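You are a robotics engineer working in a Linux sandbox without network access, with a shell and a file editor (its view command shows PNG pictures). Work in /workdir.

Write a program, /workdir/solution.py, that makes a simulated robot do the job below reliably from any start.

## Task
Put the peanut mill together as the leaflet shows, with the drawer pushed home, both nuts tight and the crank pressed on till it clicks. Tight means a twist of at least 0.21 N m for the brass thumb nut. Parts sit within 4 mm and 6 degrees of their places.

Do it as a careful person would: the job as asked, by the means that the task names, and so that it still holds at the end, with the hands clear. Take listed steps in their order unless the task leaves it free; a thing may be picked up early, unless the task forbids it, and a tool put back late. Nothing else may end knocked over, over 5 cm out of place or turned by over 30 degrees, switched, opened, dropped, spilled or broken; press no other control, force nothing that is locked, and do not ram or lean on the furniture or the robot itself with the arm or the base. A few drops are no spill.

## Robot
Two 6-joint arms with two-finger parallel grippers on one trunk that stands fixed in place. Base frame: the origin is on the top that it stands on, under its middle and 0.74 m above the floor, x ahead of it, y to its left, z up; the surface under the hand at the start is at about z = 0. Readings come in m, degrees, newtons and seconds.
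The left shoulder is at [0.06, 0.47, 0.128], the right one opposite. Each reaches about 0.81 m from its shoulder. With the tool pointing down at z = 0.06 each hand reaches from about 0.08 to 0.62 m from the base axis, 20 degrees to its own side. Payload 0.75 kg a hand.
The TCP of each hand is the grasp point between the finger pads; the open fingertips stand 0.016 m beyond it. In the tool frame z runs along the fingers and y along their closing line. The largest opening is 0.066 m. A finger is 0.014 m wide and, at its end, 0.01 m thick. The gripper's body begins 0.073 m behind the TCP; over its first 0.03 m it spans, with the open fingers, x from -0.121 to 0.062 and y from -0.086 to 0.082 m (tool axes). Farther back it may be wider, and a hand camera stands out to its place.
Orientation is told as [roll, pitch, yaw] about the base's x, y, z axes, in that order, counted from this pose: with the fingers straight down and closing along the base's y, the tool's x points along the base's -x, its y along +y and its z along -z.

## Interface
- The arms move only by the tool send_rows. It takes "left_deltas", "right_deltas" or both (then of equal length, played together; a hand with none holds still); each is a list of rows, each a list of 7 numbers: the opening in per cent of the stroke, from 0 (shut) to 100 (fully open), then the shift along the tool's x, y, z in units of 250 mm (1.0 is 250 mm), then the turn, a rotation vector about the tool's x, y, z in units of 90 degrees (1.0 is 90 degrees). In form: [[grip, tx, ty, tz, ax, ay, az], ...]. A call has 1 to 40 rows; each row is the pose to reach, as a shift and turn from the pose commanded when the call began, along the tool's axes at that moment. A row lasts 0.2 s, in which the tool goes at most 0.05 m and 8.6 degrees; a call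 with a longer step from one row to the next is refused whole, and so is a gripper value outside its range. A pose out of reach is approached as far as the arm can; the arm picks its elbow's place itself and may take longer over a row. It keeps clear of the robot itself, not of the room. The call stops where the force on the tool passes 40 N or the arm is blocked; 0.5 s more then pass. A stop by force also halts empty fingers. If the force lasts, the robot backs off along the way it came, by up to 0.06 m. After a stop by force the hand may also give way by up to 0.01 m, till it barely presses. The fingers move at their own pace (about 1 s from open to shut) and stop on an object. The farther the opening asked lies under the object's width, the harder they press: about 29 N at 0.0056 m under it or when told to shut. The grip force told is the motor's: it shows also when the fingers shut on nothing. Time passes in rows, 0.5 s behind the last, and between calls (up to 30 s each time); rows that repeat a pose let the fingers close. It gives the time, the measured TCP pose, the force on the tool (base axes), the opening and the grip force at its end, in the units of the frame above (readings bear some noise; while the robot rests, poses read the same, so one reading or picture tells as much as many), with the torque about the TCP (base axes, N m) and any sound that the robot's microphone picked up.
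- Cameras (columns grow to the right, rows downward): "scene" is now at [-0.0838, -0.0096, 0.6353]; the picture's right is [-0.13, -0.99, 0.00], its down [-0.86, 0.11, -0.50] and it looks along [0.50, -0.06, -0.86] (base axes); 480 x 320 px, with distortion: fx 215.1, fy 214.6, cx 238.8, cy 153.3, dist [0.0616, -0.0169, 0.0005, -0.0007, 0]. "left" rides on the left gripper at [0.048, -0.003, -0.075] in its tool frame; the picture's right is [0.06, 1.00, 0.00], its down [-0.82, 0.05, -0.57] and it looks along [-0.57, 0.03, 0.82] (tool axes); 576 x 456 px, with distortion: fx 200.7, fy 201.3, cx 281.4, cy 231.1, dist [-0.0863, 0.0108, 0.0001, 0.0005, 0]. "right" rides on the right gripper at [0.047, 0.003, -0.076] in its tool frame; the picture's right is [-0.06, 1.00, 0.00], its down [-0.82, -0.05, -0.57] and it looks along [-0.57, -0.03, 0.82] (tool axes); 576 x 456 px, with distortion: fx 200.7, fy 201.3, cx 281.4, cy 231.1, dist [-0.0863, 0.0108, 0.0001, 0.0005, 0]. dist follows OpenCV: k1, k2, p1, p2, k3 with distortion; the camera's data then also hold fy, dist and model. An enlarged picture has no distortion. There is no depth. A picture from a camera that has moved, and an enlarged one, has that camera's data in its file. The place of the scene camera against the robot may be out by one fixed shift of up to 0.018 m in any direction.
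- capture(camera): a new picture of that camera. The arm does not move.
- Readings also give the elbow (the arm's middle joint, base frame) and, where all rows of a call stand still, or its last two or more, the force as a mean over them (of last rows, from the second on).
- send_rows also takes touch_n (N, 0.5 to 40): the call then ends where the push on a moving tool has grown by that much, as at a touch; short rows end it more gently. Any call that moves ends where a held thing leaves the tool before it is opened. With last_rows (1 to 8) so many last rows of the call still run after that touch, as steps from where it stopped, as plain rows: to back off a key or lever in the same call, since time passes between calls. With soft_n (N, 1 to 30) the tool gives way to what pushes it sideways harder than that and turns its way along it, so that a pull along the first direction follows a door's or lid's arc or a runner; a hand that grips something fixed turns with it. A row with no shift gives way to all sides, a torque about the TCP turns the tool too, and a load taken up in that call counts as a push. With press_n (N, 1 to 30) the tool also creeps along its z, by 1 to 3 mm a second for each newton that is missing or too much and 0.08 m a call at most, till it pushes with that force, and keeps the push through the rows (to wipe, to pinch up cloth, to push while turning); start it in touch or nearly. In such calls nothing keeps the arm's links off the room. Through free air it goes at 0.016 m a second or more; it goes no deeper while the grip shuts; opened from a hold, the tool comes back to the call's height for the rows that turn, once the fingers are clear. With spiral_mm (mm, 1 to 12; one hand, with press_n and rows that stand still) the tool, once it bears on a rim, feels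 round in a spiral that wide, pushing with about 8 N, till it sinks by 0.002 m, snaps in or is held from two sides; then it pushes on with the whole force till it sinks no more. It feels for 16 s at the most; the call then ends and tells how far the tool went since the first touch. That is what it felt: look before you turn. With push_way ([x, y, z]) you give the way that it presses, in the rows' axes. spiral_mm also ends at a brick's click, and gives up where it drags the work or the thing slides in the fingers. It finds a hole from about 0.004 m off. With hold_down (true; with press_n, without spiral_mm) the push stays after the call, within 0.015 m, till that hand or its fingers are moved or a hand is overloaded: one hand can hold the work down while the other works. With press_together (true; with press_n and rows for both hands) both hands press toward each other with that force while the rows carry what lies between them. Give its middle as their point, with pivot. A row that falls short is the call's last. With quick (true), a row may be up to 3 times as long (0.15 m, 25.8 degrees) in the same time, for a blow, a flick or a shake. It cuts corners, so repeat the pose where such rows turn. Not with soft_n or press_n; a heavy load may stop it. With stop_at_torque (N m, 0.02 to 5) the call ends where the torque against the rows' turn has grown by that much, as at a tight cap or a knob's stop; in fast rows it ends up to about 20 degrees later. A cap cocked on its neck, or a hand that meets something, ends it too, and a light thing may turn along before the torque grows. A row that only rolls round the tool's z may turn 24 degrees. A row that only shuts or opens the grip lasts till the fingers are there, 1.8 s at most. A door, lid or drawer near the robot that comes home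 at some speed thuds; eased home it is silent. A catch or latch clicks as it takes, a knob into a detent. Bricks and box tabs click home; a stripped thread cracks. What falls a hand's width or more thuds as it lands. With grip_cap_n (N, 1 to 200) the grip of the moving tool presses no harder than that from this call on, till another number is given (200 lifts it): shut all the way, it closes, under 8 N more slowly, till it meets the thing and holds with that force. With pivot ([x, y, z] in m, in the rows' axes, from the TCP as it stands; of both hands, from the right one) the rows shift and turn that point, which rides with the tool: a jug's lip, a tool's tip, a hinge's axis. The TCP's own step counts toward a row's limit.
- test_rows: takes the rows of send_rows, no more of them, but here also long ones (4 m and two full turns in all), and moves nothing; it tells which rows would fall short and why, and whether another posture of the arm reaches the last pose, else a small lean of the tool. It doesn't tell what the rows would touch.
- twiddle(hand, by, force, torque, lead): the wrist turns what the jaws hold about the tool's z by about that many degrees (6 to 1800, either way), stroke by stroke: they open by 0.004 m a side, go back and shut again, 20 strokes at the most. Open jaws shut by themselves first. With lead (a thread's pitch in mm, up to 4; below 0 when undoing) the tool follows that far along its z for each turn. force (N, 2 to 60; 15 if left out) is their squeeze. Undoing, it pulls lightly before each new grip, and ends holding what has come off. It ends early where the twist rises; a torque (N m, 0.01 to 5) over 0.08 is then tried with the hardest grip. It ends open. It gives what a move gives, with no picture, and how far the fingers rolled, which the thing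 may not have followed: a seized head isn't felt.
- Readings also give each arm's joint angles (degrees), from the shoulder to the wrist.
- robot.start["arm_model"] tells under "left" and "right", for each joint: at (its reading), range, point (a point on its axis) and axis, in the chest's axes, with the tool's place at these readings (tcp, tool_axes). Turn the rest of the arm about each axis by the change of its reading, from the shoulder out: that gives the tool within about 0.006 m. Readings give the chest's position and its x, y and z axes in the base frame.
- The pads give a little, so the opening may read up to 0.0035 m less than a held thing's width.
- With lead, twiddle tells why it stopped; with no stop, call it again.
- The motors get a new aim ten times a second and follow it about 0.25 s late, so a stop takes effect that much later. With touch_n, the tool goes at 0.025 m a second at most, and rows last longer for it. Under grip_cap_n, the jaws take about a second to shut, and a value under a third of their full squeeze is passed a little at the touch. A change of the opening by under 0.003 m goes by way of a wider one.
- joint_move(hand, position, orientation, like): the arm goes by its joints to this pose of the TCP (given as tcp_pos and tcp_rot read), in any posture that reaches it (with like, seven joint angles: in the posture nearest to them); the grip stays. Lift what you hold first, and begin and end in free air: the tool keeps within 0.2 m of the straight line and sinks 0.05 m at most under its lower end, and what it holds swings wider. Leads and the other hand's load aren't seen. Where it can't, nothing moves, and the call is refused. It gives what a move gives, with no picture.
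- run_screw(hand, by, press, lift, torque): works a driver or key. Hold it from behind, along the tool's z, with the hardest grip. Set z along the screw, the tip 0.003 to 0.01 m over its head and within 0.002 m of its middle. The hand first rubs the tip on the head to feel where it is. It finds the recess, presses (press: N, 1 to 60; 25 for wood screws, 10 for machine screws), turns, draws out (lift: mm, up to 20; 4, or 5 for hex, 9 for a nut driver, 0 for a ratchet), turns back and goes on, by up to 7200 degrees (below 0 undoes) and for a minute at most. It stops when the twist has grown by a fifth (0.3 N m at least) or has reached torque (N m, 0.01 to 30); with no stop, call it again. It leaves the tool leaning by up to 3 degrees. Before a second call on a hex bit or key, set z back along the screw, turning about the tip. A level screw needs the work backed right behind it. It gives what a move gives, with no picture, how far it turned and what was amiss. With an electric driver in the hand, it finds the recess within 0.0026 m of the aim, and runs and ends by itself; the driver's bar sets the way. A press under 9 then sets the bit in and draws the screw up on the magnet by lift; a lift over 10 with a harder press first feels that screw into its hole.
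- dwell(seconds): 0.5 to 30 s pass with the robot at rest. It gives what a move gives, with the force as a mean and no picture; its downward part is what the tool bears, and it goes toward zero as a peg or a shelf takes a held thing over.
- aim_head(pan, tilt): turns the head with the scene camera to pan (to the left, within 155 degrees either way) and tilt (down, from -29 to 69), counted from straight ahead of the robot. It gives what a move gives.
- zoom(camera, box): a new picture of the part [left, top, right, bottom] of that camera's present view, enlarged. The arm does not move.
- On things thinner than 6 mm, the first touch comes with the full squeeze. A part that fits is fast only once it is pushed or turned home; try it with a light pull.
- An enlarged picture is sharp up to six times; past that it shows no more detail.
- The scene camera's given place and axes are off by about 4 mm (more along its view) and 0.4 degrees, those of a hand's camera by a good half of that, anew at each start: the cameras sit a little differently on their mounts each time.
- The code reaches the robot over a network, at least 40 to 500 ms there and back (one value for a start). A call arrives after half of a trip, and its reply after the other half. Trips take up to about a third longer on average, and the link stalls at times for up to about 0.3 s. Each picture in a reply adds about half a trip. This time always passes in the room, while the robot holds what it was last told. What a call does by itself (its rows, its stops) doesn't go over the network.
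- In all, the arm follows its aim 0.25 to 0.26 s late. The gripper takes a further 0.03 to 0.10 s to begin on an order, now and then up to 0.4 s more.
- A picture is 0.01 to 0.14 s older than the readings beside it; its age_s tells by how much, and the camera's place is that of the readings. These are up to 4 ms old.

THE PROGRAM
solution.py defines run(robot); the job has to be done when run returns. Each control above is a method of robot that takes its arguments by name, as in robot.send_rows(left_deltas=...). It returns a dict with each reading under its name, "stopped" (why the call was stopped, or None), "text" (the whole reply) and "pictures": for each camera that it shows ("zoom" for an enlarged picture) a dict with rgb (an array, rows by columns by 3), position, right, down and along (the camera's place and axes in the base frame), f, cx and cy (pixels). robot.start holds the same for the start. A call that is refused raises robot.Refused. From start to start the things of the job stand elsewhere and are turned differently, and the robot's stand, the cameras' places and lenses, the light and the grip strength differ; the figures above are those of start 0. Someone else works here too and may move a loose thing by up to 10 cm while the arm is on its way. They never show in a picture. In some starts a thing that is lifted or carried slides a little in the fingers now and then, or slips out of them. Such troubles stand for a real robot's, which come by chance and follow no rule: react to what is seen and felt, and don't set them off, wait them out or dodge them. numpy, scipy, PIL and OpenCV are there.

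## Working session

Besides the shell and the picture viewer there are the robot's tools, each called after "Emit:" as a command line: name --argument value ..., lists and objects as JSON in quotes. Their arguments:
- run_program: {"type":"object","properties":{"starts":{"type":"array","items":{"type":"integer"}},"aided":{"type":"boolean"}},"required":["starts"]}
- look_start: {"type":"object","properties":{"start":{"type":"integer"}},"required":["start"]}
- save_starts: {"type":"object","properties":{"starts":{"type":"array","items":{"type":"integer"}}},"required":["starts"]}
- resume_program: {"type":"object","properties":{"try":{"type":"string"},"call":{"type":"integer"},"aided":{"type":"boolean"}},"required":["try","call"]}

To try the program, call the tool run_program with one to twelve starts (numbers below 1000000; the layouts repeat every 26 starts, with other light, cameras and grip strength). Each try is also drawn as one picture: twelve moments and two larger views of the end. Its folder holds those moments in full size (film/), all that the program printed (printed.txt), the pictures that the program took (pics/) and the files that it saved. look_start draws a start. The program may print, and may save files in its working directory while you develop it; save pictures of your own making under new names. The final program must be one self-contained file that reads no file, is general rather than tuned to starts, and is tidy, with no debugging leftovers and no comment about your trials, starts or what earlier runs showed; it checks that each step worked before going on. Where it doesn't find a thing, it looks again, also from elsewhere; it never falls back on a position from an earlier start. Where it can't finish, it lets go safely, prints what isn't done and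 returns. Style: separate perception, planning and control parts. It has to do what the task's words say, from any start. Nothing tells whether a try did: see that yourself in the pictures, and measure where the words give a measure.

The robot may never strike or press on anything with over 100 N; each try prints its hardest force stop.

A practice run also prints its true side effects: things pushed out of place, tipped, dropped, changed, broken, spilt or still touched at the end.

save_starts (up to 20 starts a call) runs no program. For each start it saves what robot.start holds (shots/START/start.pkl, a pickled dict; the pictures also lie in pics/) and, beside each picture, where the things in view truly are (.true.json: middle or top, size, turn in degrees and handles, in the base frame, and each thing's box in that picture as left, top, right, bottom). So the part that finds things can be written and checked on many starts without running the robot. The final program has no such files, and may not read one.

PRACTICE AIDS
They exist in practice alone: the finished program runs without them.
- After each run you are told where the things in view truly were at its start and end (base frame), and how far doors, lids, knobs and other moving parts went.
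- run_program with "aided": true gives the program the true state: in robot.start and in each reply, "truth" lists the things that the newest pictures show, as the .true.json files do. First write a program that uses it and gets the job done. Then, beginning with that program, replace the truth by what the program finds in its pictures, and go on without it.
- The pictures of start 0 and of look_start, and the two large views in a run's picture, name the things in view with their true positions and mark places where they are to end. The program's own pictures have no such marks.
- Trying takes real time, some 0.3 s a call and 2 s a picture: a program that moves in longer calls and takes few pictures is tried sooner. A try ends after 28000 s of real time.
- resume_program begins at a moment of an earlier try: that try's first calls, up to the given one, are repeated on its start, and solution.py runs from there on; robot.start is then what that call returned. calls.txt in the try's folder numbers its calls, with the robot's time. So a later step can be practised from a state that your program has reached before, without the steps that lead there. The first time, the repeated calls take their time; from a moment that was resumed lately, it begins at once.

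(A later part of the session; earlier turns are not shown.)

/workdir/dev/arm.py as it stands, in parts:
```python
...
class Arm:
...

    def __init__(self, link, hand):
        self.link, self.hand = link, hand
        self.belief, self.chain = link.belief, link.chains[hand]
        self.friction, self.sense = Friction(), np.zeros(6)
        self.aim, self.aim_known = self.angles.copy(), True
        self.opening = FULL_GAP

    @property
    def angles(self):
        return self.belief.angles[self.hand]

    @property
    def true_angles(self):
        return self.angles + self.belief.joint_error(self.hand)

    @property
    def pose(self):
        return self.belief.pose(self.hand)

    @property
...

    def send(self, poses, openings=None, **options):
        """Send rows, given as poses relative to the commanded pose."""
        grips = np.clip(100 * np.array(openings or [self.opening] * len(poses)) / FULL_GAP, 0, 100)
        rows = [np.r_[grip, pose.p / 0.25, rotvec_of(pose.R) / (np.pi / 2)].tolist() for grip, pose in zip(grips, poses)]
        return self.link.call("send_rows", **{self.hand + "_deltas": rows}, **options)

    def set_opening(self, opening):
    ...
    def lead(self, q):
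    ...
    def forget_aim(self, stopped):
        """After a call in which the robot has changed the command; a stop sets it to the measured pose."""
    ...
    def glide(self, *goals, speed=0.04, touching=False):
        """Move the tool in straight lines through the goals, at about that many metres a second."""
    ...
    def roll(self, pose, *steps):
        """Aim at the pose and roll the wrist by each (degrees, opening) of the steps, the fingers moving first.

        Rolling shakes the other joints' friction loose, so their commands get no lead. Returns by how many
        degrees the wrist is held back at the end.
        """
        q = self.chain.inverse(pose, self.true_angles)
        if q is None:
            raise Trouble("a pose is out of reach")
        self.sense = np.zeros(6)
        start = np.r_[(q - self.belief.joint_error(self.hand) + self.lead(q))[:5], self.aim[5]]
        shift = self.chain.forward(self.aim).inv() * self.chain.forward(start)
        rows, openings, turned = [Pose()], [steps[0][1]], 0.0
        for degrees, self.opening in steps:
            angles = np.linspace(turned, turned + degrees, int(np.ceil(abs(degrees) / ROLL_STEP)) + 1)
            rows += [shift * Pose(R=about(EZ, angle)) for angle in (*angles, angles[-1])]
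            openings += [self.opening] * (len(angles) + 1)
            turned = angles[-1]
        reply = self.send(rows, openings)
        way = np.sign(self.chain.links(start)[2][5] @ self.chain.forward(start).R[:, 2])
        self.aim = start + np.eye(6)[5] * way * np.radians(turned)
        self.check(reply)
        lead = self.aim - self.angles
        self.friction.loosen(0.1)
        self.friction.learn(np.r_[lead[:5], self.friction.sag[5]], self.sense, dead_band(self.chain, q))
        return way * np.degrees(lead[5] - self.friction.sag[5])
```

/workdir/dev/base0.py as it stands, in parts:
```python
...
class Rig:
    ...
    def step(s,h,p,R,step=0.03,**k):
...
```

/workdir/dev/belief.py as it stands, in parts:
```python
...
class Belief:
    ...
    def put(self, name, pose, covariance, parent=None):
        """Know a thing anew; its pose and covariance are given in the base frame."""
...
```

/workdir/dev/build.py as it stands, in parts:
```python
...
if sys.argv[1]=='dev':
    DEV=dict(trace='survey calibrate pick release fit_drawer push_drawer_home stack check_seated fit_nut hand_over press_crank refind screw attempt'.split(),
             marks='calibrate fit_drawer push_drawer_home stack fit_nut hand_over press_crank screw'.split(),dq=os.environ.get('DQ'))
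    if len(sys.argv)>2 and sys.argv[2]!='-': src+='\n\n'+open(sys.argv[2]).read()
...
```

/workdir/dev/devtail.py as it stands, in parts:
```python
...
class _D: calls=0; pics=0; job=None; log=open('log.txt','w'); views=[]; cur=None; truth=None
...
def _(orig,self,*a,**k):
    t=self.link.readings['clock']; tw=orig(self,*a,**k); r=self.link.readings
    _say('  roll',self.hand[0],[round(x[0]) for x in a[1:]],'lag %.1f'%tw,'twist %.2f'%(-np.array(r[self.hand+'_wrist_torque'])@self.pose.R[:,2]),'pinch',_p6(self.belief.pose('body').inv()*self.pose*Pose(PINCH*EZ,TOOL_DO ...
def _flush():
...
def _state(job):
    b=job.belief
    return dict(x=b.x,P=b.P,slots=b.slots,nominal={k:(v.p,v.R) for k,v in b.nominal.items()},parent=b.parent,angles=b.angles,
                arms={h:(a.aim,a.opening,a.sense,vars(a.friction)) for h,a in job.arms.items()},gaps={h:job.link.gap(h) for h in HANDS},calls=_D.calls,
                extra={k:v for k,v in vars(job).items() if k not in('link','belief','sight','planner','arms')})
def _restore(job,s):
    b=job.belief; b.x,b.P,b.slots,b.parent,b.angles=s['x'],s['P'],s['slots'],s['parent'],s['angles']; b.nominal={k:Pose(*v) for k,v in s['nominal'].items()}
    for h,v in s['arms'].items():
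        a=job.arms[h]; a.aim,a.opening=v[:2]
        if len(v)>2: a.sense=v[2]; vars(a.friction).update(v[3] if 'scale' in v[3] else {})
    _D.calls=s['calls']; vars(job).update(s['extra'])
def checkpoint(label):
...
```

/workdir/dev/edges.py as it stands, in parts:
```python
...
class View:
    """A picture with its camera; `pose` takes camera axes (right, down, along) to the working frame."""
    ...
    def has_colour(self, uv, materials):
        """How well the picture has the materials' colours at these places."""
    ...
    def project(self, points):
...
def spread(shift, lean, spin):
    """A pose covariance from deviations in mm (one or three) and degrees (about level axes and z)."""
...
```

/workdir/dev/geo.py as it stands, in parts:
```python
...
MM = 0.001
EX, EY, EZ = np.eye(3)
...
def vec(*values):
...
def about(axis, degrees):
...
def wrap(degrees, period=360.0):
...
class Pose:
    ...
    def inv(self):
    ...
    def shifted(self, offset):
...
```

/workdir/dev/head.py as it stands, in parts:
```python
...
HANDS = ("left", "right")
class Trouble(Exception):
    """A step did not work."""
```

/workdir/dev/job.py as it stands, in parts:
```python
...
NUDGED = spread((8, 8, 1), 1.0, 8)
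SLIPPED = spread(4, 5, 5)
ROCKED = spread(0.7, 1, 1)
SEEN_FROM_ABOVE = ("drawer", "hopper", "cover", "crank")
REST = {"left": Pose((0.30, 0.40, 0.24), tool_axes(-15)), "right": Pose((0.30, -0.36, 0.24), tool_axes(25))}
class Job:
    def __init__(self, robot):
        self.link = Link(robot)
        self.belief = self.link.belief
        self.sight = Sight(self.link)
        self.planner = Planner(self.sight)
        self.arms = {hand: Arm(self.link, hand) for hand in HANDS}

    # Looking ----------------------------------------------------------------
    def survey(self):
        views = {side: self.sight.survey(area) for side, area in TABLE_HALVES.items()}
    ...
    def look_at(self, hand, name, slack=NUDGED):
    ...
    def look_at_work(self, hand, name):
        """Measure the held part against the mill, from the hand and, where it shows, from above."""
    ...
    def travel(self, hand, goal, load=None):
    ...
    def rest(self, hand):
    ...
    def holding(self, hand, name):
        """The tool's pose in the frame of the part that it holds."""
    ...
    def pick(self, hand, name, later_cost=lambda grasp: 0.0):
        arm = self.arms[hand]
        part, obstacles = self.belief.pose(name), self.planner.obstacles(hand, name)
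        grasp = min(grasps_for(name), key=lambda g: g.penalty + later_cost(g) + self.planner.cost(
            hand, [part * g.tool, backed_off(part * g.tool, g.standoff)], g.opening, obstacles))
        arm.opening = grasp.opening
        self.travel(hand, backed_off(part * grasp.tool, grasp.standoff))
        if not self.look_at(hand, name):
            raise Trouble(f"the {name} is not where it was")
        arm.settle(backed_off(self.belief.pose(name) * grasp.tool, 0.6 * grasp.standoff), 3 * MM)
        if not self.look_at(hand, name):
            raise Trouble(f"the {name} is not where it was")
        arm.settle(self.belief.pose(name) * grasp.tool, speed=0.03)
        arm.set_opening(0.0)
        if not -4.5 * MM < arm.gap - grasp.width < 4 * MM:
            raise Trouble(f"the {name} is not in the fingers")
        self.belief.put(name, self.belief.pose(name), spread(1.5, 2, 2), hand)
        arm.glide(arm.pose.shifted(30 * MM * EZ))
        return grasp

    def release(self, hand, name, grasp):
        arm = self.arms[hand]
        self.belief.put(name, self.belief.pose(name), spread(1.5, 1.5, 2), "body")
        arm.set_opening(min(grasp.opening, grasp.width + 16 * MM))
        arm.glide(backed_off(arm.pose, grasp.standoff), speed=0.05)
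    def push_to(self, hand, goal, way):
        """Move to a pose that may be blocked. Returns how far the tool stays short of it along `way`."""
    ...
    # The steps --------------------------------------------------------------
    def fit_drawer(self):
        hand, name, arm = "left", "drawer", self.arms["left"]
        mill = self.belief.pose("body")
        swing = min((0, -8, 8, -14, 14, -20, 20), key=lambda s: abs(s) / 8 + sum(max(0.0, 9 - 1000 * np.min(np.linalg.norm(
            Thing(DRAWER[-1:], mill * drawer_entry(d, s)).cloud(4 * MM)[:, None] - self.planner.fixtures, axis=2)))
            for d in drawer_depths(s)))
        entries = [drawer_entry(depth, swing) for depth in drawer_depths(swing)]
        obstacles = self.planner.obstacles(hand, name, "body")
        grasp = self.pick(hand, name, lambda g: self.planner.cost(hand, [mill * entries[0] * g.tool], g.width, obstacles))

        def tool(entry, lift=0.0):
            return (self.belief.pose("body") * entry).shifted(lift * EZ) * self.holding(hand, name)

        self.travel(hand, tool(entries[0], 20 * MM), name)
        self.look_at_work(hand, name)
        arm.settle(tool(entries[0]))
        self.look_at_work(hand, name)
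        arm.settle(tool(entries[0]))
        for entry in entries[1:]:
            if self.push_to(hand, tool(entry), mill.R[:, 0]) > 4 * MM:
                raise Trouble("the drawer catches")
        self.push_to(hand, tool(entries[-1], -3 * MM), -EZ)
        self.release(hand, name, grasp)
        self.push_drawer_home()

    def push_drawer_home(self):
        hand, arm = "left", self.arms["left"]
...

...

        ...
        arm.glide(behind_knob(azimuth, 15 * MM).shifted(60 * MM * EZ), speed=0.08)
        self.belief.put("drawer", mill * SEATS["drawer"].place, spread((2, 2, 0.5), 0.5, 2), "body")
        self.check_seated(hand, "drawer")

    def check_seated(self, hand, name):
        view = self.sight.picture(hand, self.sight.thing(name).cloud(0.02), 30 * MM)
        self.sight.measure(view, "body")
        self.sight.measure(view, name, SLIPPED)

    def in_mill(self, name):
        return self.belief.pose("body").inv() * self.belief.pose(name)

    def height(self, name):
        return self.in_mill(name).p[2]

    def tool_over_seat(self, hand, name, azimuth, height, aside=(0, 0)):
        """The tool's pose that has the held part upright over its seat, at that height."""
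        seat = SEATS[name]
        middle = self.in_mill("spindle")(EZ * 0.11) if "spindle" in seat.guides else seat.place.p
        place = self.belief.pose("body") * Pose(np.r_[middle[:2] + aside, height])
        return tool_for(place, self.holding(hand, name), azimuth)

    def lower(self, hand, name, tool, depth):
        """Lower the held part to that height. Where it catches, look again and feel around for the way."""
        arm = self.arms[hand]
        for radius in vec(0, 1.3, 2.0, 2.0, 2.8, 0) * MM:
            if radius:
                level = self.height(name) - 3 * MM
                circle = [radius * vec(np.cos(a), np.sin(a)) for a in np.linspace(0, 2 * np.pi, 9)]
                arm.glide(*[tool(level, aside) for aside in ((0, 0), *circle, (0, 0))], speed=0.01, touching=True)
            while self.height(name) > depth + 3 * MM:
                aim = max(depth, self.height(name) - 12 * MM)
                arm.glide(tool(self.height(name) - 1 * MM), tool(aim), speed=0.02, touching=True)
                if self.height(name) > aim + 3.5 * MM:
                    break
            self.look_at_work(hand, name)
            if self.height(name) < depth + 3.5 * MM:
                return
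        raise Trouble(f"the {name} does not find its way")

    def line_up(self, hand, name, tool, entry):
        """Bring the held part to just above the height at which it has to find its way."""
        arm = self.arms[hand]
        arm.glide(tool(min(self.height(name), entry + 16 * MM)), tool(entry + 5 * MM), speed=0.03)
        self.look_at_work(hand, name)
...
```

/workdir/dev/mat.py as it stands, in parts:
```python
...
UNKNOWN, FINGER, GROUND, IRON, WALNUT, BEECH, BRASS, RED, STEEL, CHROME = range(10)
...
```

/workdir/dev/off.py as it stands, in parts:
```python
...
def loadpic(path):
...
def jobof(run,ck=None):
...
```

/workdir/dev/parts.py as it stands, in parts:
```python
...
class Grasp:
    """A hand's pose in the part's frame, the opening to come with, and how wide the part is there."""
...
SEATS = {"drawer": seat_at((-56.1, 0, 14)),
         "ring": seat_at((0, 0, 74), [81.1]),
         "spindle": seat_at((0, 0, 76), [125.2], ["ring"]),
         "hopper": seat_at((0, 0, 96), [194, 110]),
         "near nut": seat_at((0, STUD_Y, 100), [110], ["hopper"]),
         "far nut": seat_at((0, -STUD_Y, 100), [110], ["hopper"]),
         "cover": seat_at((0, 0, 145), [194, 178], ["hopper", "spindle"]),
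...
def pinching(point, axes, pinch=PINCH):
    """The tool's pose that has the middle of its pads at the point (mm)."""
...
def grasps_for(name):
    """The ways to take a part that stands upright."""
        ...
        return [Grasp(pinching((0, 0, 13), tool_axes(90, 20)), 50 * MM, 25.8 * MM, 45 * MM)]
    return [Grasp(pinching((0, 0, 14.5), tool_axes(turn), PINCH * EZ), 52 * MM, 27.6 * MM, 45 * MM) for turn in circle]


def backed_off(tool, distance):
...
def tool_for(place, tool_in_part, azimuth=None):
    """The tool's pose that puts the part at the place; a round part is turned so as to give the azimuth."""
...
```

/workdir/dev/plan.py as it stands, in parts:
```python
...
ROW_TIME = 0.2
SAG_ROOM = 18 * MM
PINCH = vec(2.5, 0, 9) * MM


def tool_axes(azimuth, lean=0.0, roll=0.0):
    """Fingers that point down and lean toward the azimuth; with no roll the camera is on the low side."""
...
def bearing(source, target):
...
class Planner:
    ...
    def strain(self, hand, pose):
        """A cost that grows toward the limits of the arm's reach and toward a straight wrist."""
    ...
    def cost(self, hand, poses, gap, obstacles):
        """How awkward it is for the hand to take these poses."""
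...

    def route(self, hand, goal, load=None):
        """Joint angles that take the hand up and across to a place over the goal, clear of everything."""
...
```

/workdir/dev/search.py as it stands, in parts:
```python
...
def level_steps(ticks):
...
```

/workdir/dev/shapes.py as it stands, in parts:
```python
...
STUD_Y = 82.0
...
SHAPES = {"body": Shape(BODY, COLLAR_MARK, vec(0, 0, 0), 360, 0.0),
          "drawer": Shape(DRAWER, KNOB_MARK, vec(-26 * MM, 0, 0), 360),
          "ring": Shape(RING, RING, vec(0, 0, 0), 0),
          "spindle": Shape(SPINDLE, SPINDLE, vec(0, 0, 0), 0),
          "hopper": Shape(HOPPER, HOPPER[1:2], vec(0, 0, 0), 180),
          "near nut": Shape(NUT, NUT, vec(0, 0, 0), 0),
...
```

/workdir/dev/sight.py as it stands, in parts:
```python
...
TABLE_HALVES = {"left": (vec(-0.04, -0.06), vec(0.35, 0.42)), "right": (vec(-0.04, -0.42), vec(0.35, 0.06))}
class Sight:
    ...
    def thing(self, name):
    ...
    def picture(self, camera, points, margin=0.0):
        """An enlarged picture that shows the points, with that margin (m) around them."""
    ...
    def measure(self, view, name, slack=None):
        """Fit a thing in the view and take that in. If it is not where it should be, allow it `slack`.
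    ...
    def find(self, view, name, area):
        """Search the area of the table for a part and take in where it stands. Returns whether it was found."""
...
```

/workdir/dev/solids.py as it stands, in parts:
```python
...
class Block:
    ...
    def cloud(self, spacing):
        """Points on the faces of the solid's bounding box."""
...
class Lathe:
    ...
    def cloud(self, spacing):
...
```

```bash
cd /workdir/dev; python3 - <<'EOF'
p='/workdir/dev/job.py'; s=open(p).read()
a=s.index('    def check_seated')
s=s[:a]+'''    def check_seated(self, hand, name):
        """Look whether the part sits in its place."""
        seat = self.belief.pose("body") * SEATS[name].place
        turned = seat if SHAPES[name].period == 360 else Pose(seat.p, self.belief.pose(name).R)
        self.belief.put(name, turned, spread(1.2, 1.5, 2), "body")
        view = self.sight.picture(hand, self.sight.thing(name).cloud(0.02), 30 * MM)
        self.sight.measure(view, "body")
        if not (self.sight.measure(view, name, SLIPPED) and self.is_seated(name)):
            raise Trouble(f"the {name} does not sit in its place")

    def in_mill(self, name):
        return self.belief.pose("body").inv() * self.belief.pose(name)

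    def height(self, name):
        return self.in_mill(name).p[2]

    def is_seated(self, name):
        pose, period = self.in_mill(name), SHAPES[name].period
        return (np.linalg.norm(pose.p - SEATS[name].place.p) < 3.2 * MM and pose.lean < 4
                and (not period or abs(wrap(pose.yaw, period)) < 4))

    def aiming(self, hand, name, azimuth):
        """A function for the tool's pose that has the held part upright over its seat, at a given height."""
        seat = SEATS[name]

        def tool(height, aside=(0, 0)):
            middle = self.in_mill("spindle")(EZ * 0.11) if "spindle" in seat.guides else seat.place.p
            place = self.belief.pose("body") * Pose(np.r_[middle[:2] + aside, height])
            return tool_for(place, self.holding(hand, name), azimuth)

        return tool

    def lower(self, hand, name, tool, depth, enough=3.5 * MM):
        """Lower the held part to that height. Where it catches, look again and feel around for the way."""
        arm = self.arms[hand]
        for radius in vec(0, 1.3, 2.0, 2.0, 2.8, 0) * MM:
            if radius:
                level = self.height(name) - 3 * MM
                circle = [radius * vec(np.cos(a), np.sin(a)) for a in np.linspace(0, 2 * np.pi, 9)]
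                arm.glide(*[tool(level, aside) for aside in ((0, 0), *circle, (0, 0))], speed=0.01, touching=True)
            while self.height(name) > depth + enough:
                aim = max(depth, self.height(name) - 12 * MM)
                arm.glide(tool(self.height(name) - 1 * MM), tool(aim), speed=0.02, touching=True)
                if aim == depth or self.height(name) > aim + 3.5 * MM:
                    break
            self.look_at_work(hand, name)
            if self.height(name) < depth + enough:
                return
        raise Trouble(f"the {name} does not find its way")

    def line_up(self, hand, name, tool, entry):
        """Bring the held part to just above the height at which it has to find its way."""
        arm = self.arms[hand]
        if self.height(name) > entry + 30 * MM:
            arm.glide(tool(entry + 20 * MM), speed=0.05)
        arm.glide(tool(min(self.height(name), entry + 16 * MM)), tool(entry + 5 * MM), speed=0.03)
        self.look_at_work(hand, name)

    def bring(self, hand, name, azimuth=None):
        """Take a part and hold it over its seat. Returns the function that aims it."""
        seat, mill = SEATS[name], self.belief.pose("body")
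        if azimuth is None and not SHAPES[name].period:
            azimuth = bearing(self.arms[hand].chain.shoulder, mill(seat.place.p))
        if self.belief.parent[name] != hand:
            self.pick(hand, name, lambda g: 0.0 if azimuth is not None else sum(self.planner.strain(
                hand, (mill * seat.place).shifted(EZ * lift) * g.tool) for lift in (0, 0.23 - seat.place.p[2])))
        tool = self.aiming(hand, name, azimuth)
        self.travel(hand, tool(seat.entries[0] + 18 * MM), name)
        self.look_at_work(hand, name)
        return tool

    def stack(self, name, hand="right"):
        """Take a part and lower it onto the mill."""
        seat, tool = SEATS[name], self.bring(hand, name)
        for entry in seat.entries:
            if name == "hopper" and entry > 0.19:
                continue
            if self.height(name) > entry + 7 * MM:
                self.line_up(hand, name, tool, entry)
            if entry > seat.place.p[2] + 10 * MM:
                self.lower(hand, name, tool, entry - 6 * MM)
        self.lower(hand, name, tool, seat.place.p[2] - 1.5 * MM)
        self.release(hand, name, "body")
        self.check_seated(hand, name)

    def hand_over(self, name, giver, taker):
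        """Put a part down where the other hand reaches it."""
        view = self.sight.survey(SHARED_AREA)
        spot, azimuth = self.planner.meeting_place(name, giver, taker, view)
        self.pick(giver, name)
        self.put_down(giver, name, spot, azimuth)
        self.rest(giver)

    def put_down(self, hand, name, spot, azimuth):
        arm = self.arms[hand]

        def tool(lift):
            return tool_for(spot.shifted(lift * EZ), self.holding(hand, name), azimuth)

        self.travel(hand, tool(14 * MM), name)
        self.look_at(hand, name, SLIPPED)
        for lift in vec(2, -2, -5, -8) * MM:
            if self.push_to(hand, tool(lift), -EZ) > 1.5 * MM and lift < 0:
                break
        self.release(hand, name)

    def fit_nut(self, name):
        side = np.sign(SEATS[name].place.p[1])
        hand, other = HANDS if side > 0 else HANDS[::-1]
        if self.belief.parent[name] is None and not self.planner.reaches(hand, name):
            self.rest(hand)
            self.hand_over(name, other, hand)
        self.rest(other)
        inward = self.belief.pose("body").yaw - 90 * side
        tool = self.bring(hand, name, inward + STROKE / 2)
        self.line_up(hand, name, tool, SEATS[name].entries[0])
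        self.lower(hand, name, tool, THREAD_START - 2.5 * MM, enough=3.6 * MM)
        self.screw(hand, name, side)
        self.release(hand, name, "body")
        self.check_seated(hand, name)

    def screw(self, hand, name, side):
        """Run the nut down in strokes that keep the fingers off the hopper, and prove that it is tight."""
        arm, seat, twists = self.arms[hand], SEATS[name].place, []
        loose, light, hard = (self.grasp.width + extra * MM for extra in (7.5, -3, -7))

        def tool():
            height = max(seat.p[2], THREAD_START - PITCH * (len(twists) + 1) * STROKE / 360)
            return self.belief.pose("body") * Pose(np.r_[seat.p[:2], height]) * nut_grasp(-90 * side).tool

        def back():
            return -wrap(bearing(tool().R[:, 0], (0, 0)) + STROKE / 2 - bearing(arm.pose.R[:, 0], (0, 0)))

        arm.roll(tool().shifted(-1.5 * MM * EZ), (STROKE, hard))
        self.belief.put(name, self.belief.pose("body") * seat, spread((0.5, 0.5, 4), 1, 2), "body")
        while len(twists) < MOST_STROKES:
            twists.append(arm.roll(tool(), (back(), loose), (STROKE, light)))
            if arm.gap < light + 0.5 * MM and arm.squeeze < 4:
                raise Trouble(f"the {name} has left its stud")
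            if len(twists) > 3 and twists[-1] > np.percentile(twists, 30) + 0.09:
                arm.roll(tool(), (back(), loose), (STROKE, hard))
                arm.roll(tool(), (back(), loose), (1, hard))
                if arm.twist_until(TIGHT, STROKE - 5):
                    arm.roll(tool(), (back() + STROKE / 2, loose))
                    return
        raise Trouble(f"the {name} does not get tight")

    def fit_crank(self, name, hand="right"):
        arm, seat, tool = self.arms[hand], SEATS[name], self.bring(hand, name)
        self.line_up(hand, name, tool, seat.entries[0])
        self.lower(hand, name, tool, seat.entries[0] - 6 * MM)
        return tool

    # The whole job ----------------------------------------------------------
    def refind(self, name):
        views = {side: self.sight.survey(area) for side, area in TABLE_HALVES.items()}
        first = "left" if self.belief.pose(name).p[1] > 0 else "right"
        for half in sorted(TABLE_HALVES, key=lambda other: other != first):
            if self.sight.find(views[half], name, TABLE_HALVES[half]):
                return
        raise Trouble(f"the {name} is not to be seen")

    def recover(self, name):
        """Get the hands clear after a step has failed, and find out where the part is."""
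        hand = self.belief.parent[name]
        if hand in HANDS:
            arm = self.arms[hand]
            if arm.gap > self.grasp.width - 3 * MM:
                arm.glide(arm.pose.shifted(25 * MM * EZ))
                return
            self.belief.put(name, self.belief.pose(name), NUDGED)
        for hand, arm in self.arms.items():
            if np.linalg.norm(arm.pose.p - REST[hand].p) > 0.05:
                arm.set_opening(max(arm.opening, arm.gap + 10 * MM))
                arm.glide(backed_off(arm.pose, 30 * MM))
                self.rest(hand)
        self.refind(name)

    def attempt(self, step, name):
        for _ in range(TRIES - 1):
            try:
                return step(name)
            except Trouble:
                self.recover(name)
        return step(name)


def run(robot):
    job = Job(robot)
    job.survey()
'''
s=s.replace('''        arm.glide(arm.pose.shifted(30 * MM * EZ))
        return grasp

    def release(self, hand, name, grasp):
        arm = self.arms[hand]
        self.belief.put(name, self.belief.pose(name), spread(1.5, 1.5, 2), "body")
''','''        self.grasp = grasp
        arm.glide(arm.pose.shifted(30 * MM * EZ))

    def release(self, hand, name, onto=None):
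        arm, grasp = self.arms[hand], self.grasp
        self.belief.put(name, self.belief.pose(name), spread(1.5, 1.5, 2), onto)
''')
s=s.replace('''        grasp = self.pick(hand, name, lambda g: self.planner.cost(hand, [mill * entries[0] * g.tool], g.width, obstacles))
''','''        if self.belief.parent[name] != hand:
            self.pick(hand, name, lambda g: self.planner.cost(hand, [mill * entries[0] * g.tool], g.width, obstacles))
''').replace('self.release(hand, name, grasp)','self.release(hand, name, "body")')
s=s.replace('''    def fit_drawer(self):
        hand, name, arm = "left", "drawer", self.arms["left"]''','''    def fit_drawer(self, name):
        hand, arm = "left", self.arms["left"]''')
s=s.replace('''        self.belief.put("drawer", mill * SEATS["drawer"].place, spread((2, 2, 0.5), 0.5, 2), "body")\n''','')
s=s.replace('''for hand in HANDS}

    # Looking''','''for hand in HANDS}
        self.grasp = None

    # Looking''')
s=s.replace('ROCKED =','TRIES = 4\nSTROKE, MOST_STROKES = 90.0, 45\nTHREAD_START, PITCH, TIGHT = 108 * MM, 1.25 * MM, 0.26\nROCKED =')
open(p,'w').write(s)

p='/workdir/dev/parts.py'; s=open(p).read()
s=s.replace('''    return [Grasp(pinching((0, 0, 14.5), tool_axes(turn), PINCH * EZ), 52 * MM, 27.6 * MM, 45 * MM) for turn in circle]
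''','''    return [nut_grasp(turn) for turn in circle]


def nut_grasp(turn):
    return Grasp(pinching((0, 0, 15), tool_axes(turn), PINCH * EZ), 48 * MM, 27.6 * MM, 45 * MM)
''')
s=s.replace('(0, STUD_Y, 100)','(0, STUD_Y, 100.3)').replace('(0, -STUD_Y, 100)','(0, -STUD_Y, 100.3)')
open(p,'w').write(s)

p='/workdir/dev/plan.py'; s=open(p).read()
s=s.replace('''    def route(self''','''    def best_grasp(self, hand, name, part, later_cost=lambda grasp: 0.0):
        """The least awkward way to take the part at that pose, and its cost."""
        obstacles = self.obstacles(hand, name)
        rated = [(grasp.penalty + later_cost(grasp) + self.cost(
            hand, [part * grasp.tool, backed_off(part * grasp.tool, grasp.standoff)], grasp.opening, obstacles), grasp)
            for grasp in grasps_for(name)]
        return min(rated, key=lambda pair: pair[0])

    def reaches(self, hand, name):
        return self.best_grasp(hand, name, self.belief.pose(name))[0] < AWKWARD

    def meeting_place(self, name, giver, taker, view):
        """A bare spot of the table that both hands reach, and the giver's azimuth there."""
        (x0, y0), (x1, y1) = SHARED_AREA
        obstacles, disc = self.obstacles(name, *HANDS), level_steps(np.linspace(-22, 22, 7) * MM)[:, :3]
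        rated = []
        for spot in (Pose((x, y, 0)) for x in np.arange(x0, x1, 0.01) for y in np.arange(y0, y1, 0.01)):
            room = np.linalg.norm(obstacles[obstacles[:, 2] < 0.06, :2] - spot.p[:2], axis=1).min()
            bare = view.has_colour(view.project(spot(disc)), WALNUT).mean()
            reach = max(np.linalg.norm((spot.p - chain.shoulder)[:2]) for chain in self.chains.values())
            rated.append((reach - min(room, 0.045) - 0.05 * bare, spot))
        best = []
        for _, spot in sorted(rated, key=lambda pair: pair[0])[:8:2]:
            (giving, grasp), (taking, _) = (self.best_grasp(hand, name, spot) for hand in (giver, taker))
            best.append((giving + taking, spot, bearing(grasp.tool.R[:, 0], (0, 0))))
        return min(best, key=lambda entry: entry[0])[1:]

    def route(self''')
s=s.replace("SAG_ROOM = 18 * MM\n","SAG_ROOM = 18 * MM\nAWKWARD = 12.0\nSHARED_AREA = vec(0.06, -0.06), vec(0.16, 0.06)\n")
open(p,'w').write(s)

p='/workdir/dev/job.py'; s=open(p).read()
a=s.index("        part, obstacles = self.belief.pose(name), self.planner.obstacles(hand, name)\n"); b=s.index("        arm.opening = grasp.opening")
s=s[:a]+'''        part = self.belief.pose(name)
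        grasp = self.planner.best_grasp(hand, name, part, later_cost)[1]
'''+s[b:]
open(p,'w').write(s)

p='/workdir/dev/arm.py'; s=open(p).read()
s=s.replace('''their commands get no lead. Returns by how many
        degrees the wrist is held back at the end.''','''their commands get no lead. Returns the twist
        (N m) that the wrist exerts at the end.''')
s=s.replace('''        return way * np.degrees(lead[5] - self.friction.sag[5])
''','''        return -np.array(reply[self.hand + "_wrist_torque"]) @ self.pose.R[:, 2]

    def twist_until(self, torque, degrees):
        """Roll the wrist until it meets that torque, by so many degrees at most. Returns whether it met it."""
        angles = np.linspace(0, degrees, int(degrees / 8) + 2)
        reply = self.send([Pose(R=about(EZ, angle)) for angle in angles], stop_at_torque=torque)
        self.forget_aim(reply["stopped"])
        return "torque" in (reply["stopped"] or "")
''')
s=s.replace('''    def send(self''','''    @property
    def squeeze(self):
        return self.link.readings[self.hand + "_grip_force"]

    def send(self''')
open(p,'w').write(s)
p='/workdir/dev/devtail.py'; s=open(p).read()
s=s.replace("'lag %.1f'%tw,'twist %.2f'%(-np.array(r[self.hand+'_wrist_torque'])@self.pose.R[:,2]),","'twist %.2f'%tw,")
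s=s.replace("extra={k:v for k,v in vars(job).items() if k not in('link','belief','sight','planner','arms')})","extra={k:v for k,v in vars(job).items() if k not in('link','belief','sight','planner','arms','grasp')},\n                grasp=job.grasp and {**vars(job.grasp),'tool':(job.grasp.tool.p,job.grasp.tool.R)})")
s=s.replace("    _D.calls=s['calls'];","    if s.get('grasp'): job.grasp=Grasp(**{**s['grasp'],'tool':Pose(*s['grasp']['tool'])})\n    _D.calls=s['calls'];")
open(p,'w').write(s)
p='/workdir/dev/build.py'; s=open(p).read()
s=s.replace("refind screw attempt","refind screw recover put_down fit_crank").replace("hand_over press_crank screw'","hand_over fit_crank screw recover'")
open(p,'w').write(s)
EOF
cat > /tmp/t1.py <<'EOF'
import sys; sys.path.insert(0,"/workdir/dev"); from off import *
job=jobof(14 and '014_start1',105)
import glob
pic=loadpic('/workdir/runs/014_start1/pics/000_scene.png'); v=View(pic,'scene camera'); v.pose=job.belief.pose('scene camera')
t=time.time(); r=job.planner.meeting_place('far nut','left','right',v); print(p6(r[0]),r[1],time.time()-t)
for h in HANDS: 
    c,g=job.planner.best_grasp(h,'far nut',r[0]); print(h,c,p6(g.tool), job.planner.reaches(h,'far nut'))
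EOF
python3 /tmp/t1.py
```

```text
[120.   0.   0.] [0. 0. 0.] -135.0 5.179122686386108
left 0.022975037050819488 [ 0.  0. 24.] [166.3  68.9   0. ] True
right 0.022975037050819488 [ 0.  0. 24.] [166.3  68.9   0. ] False
```

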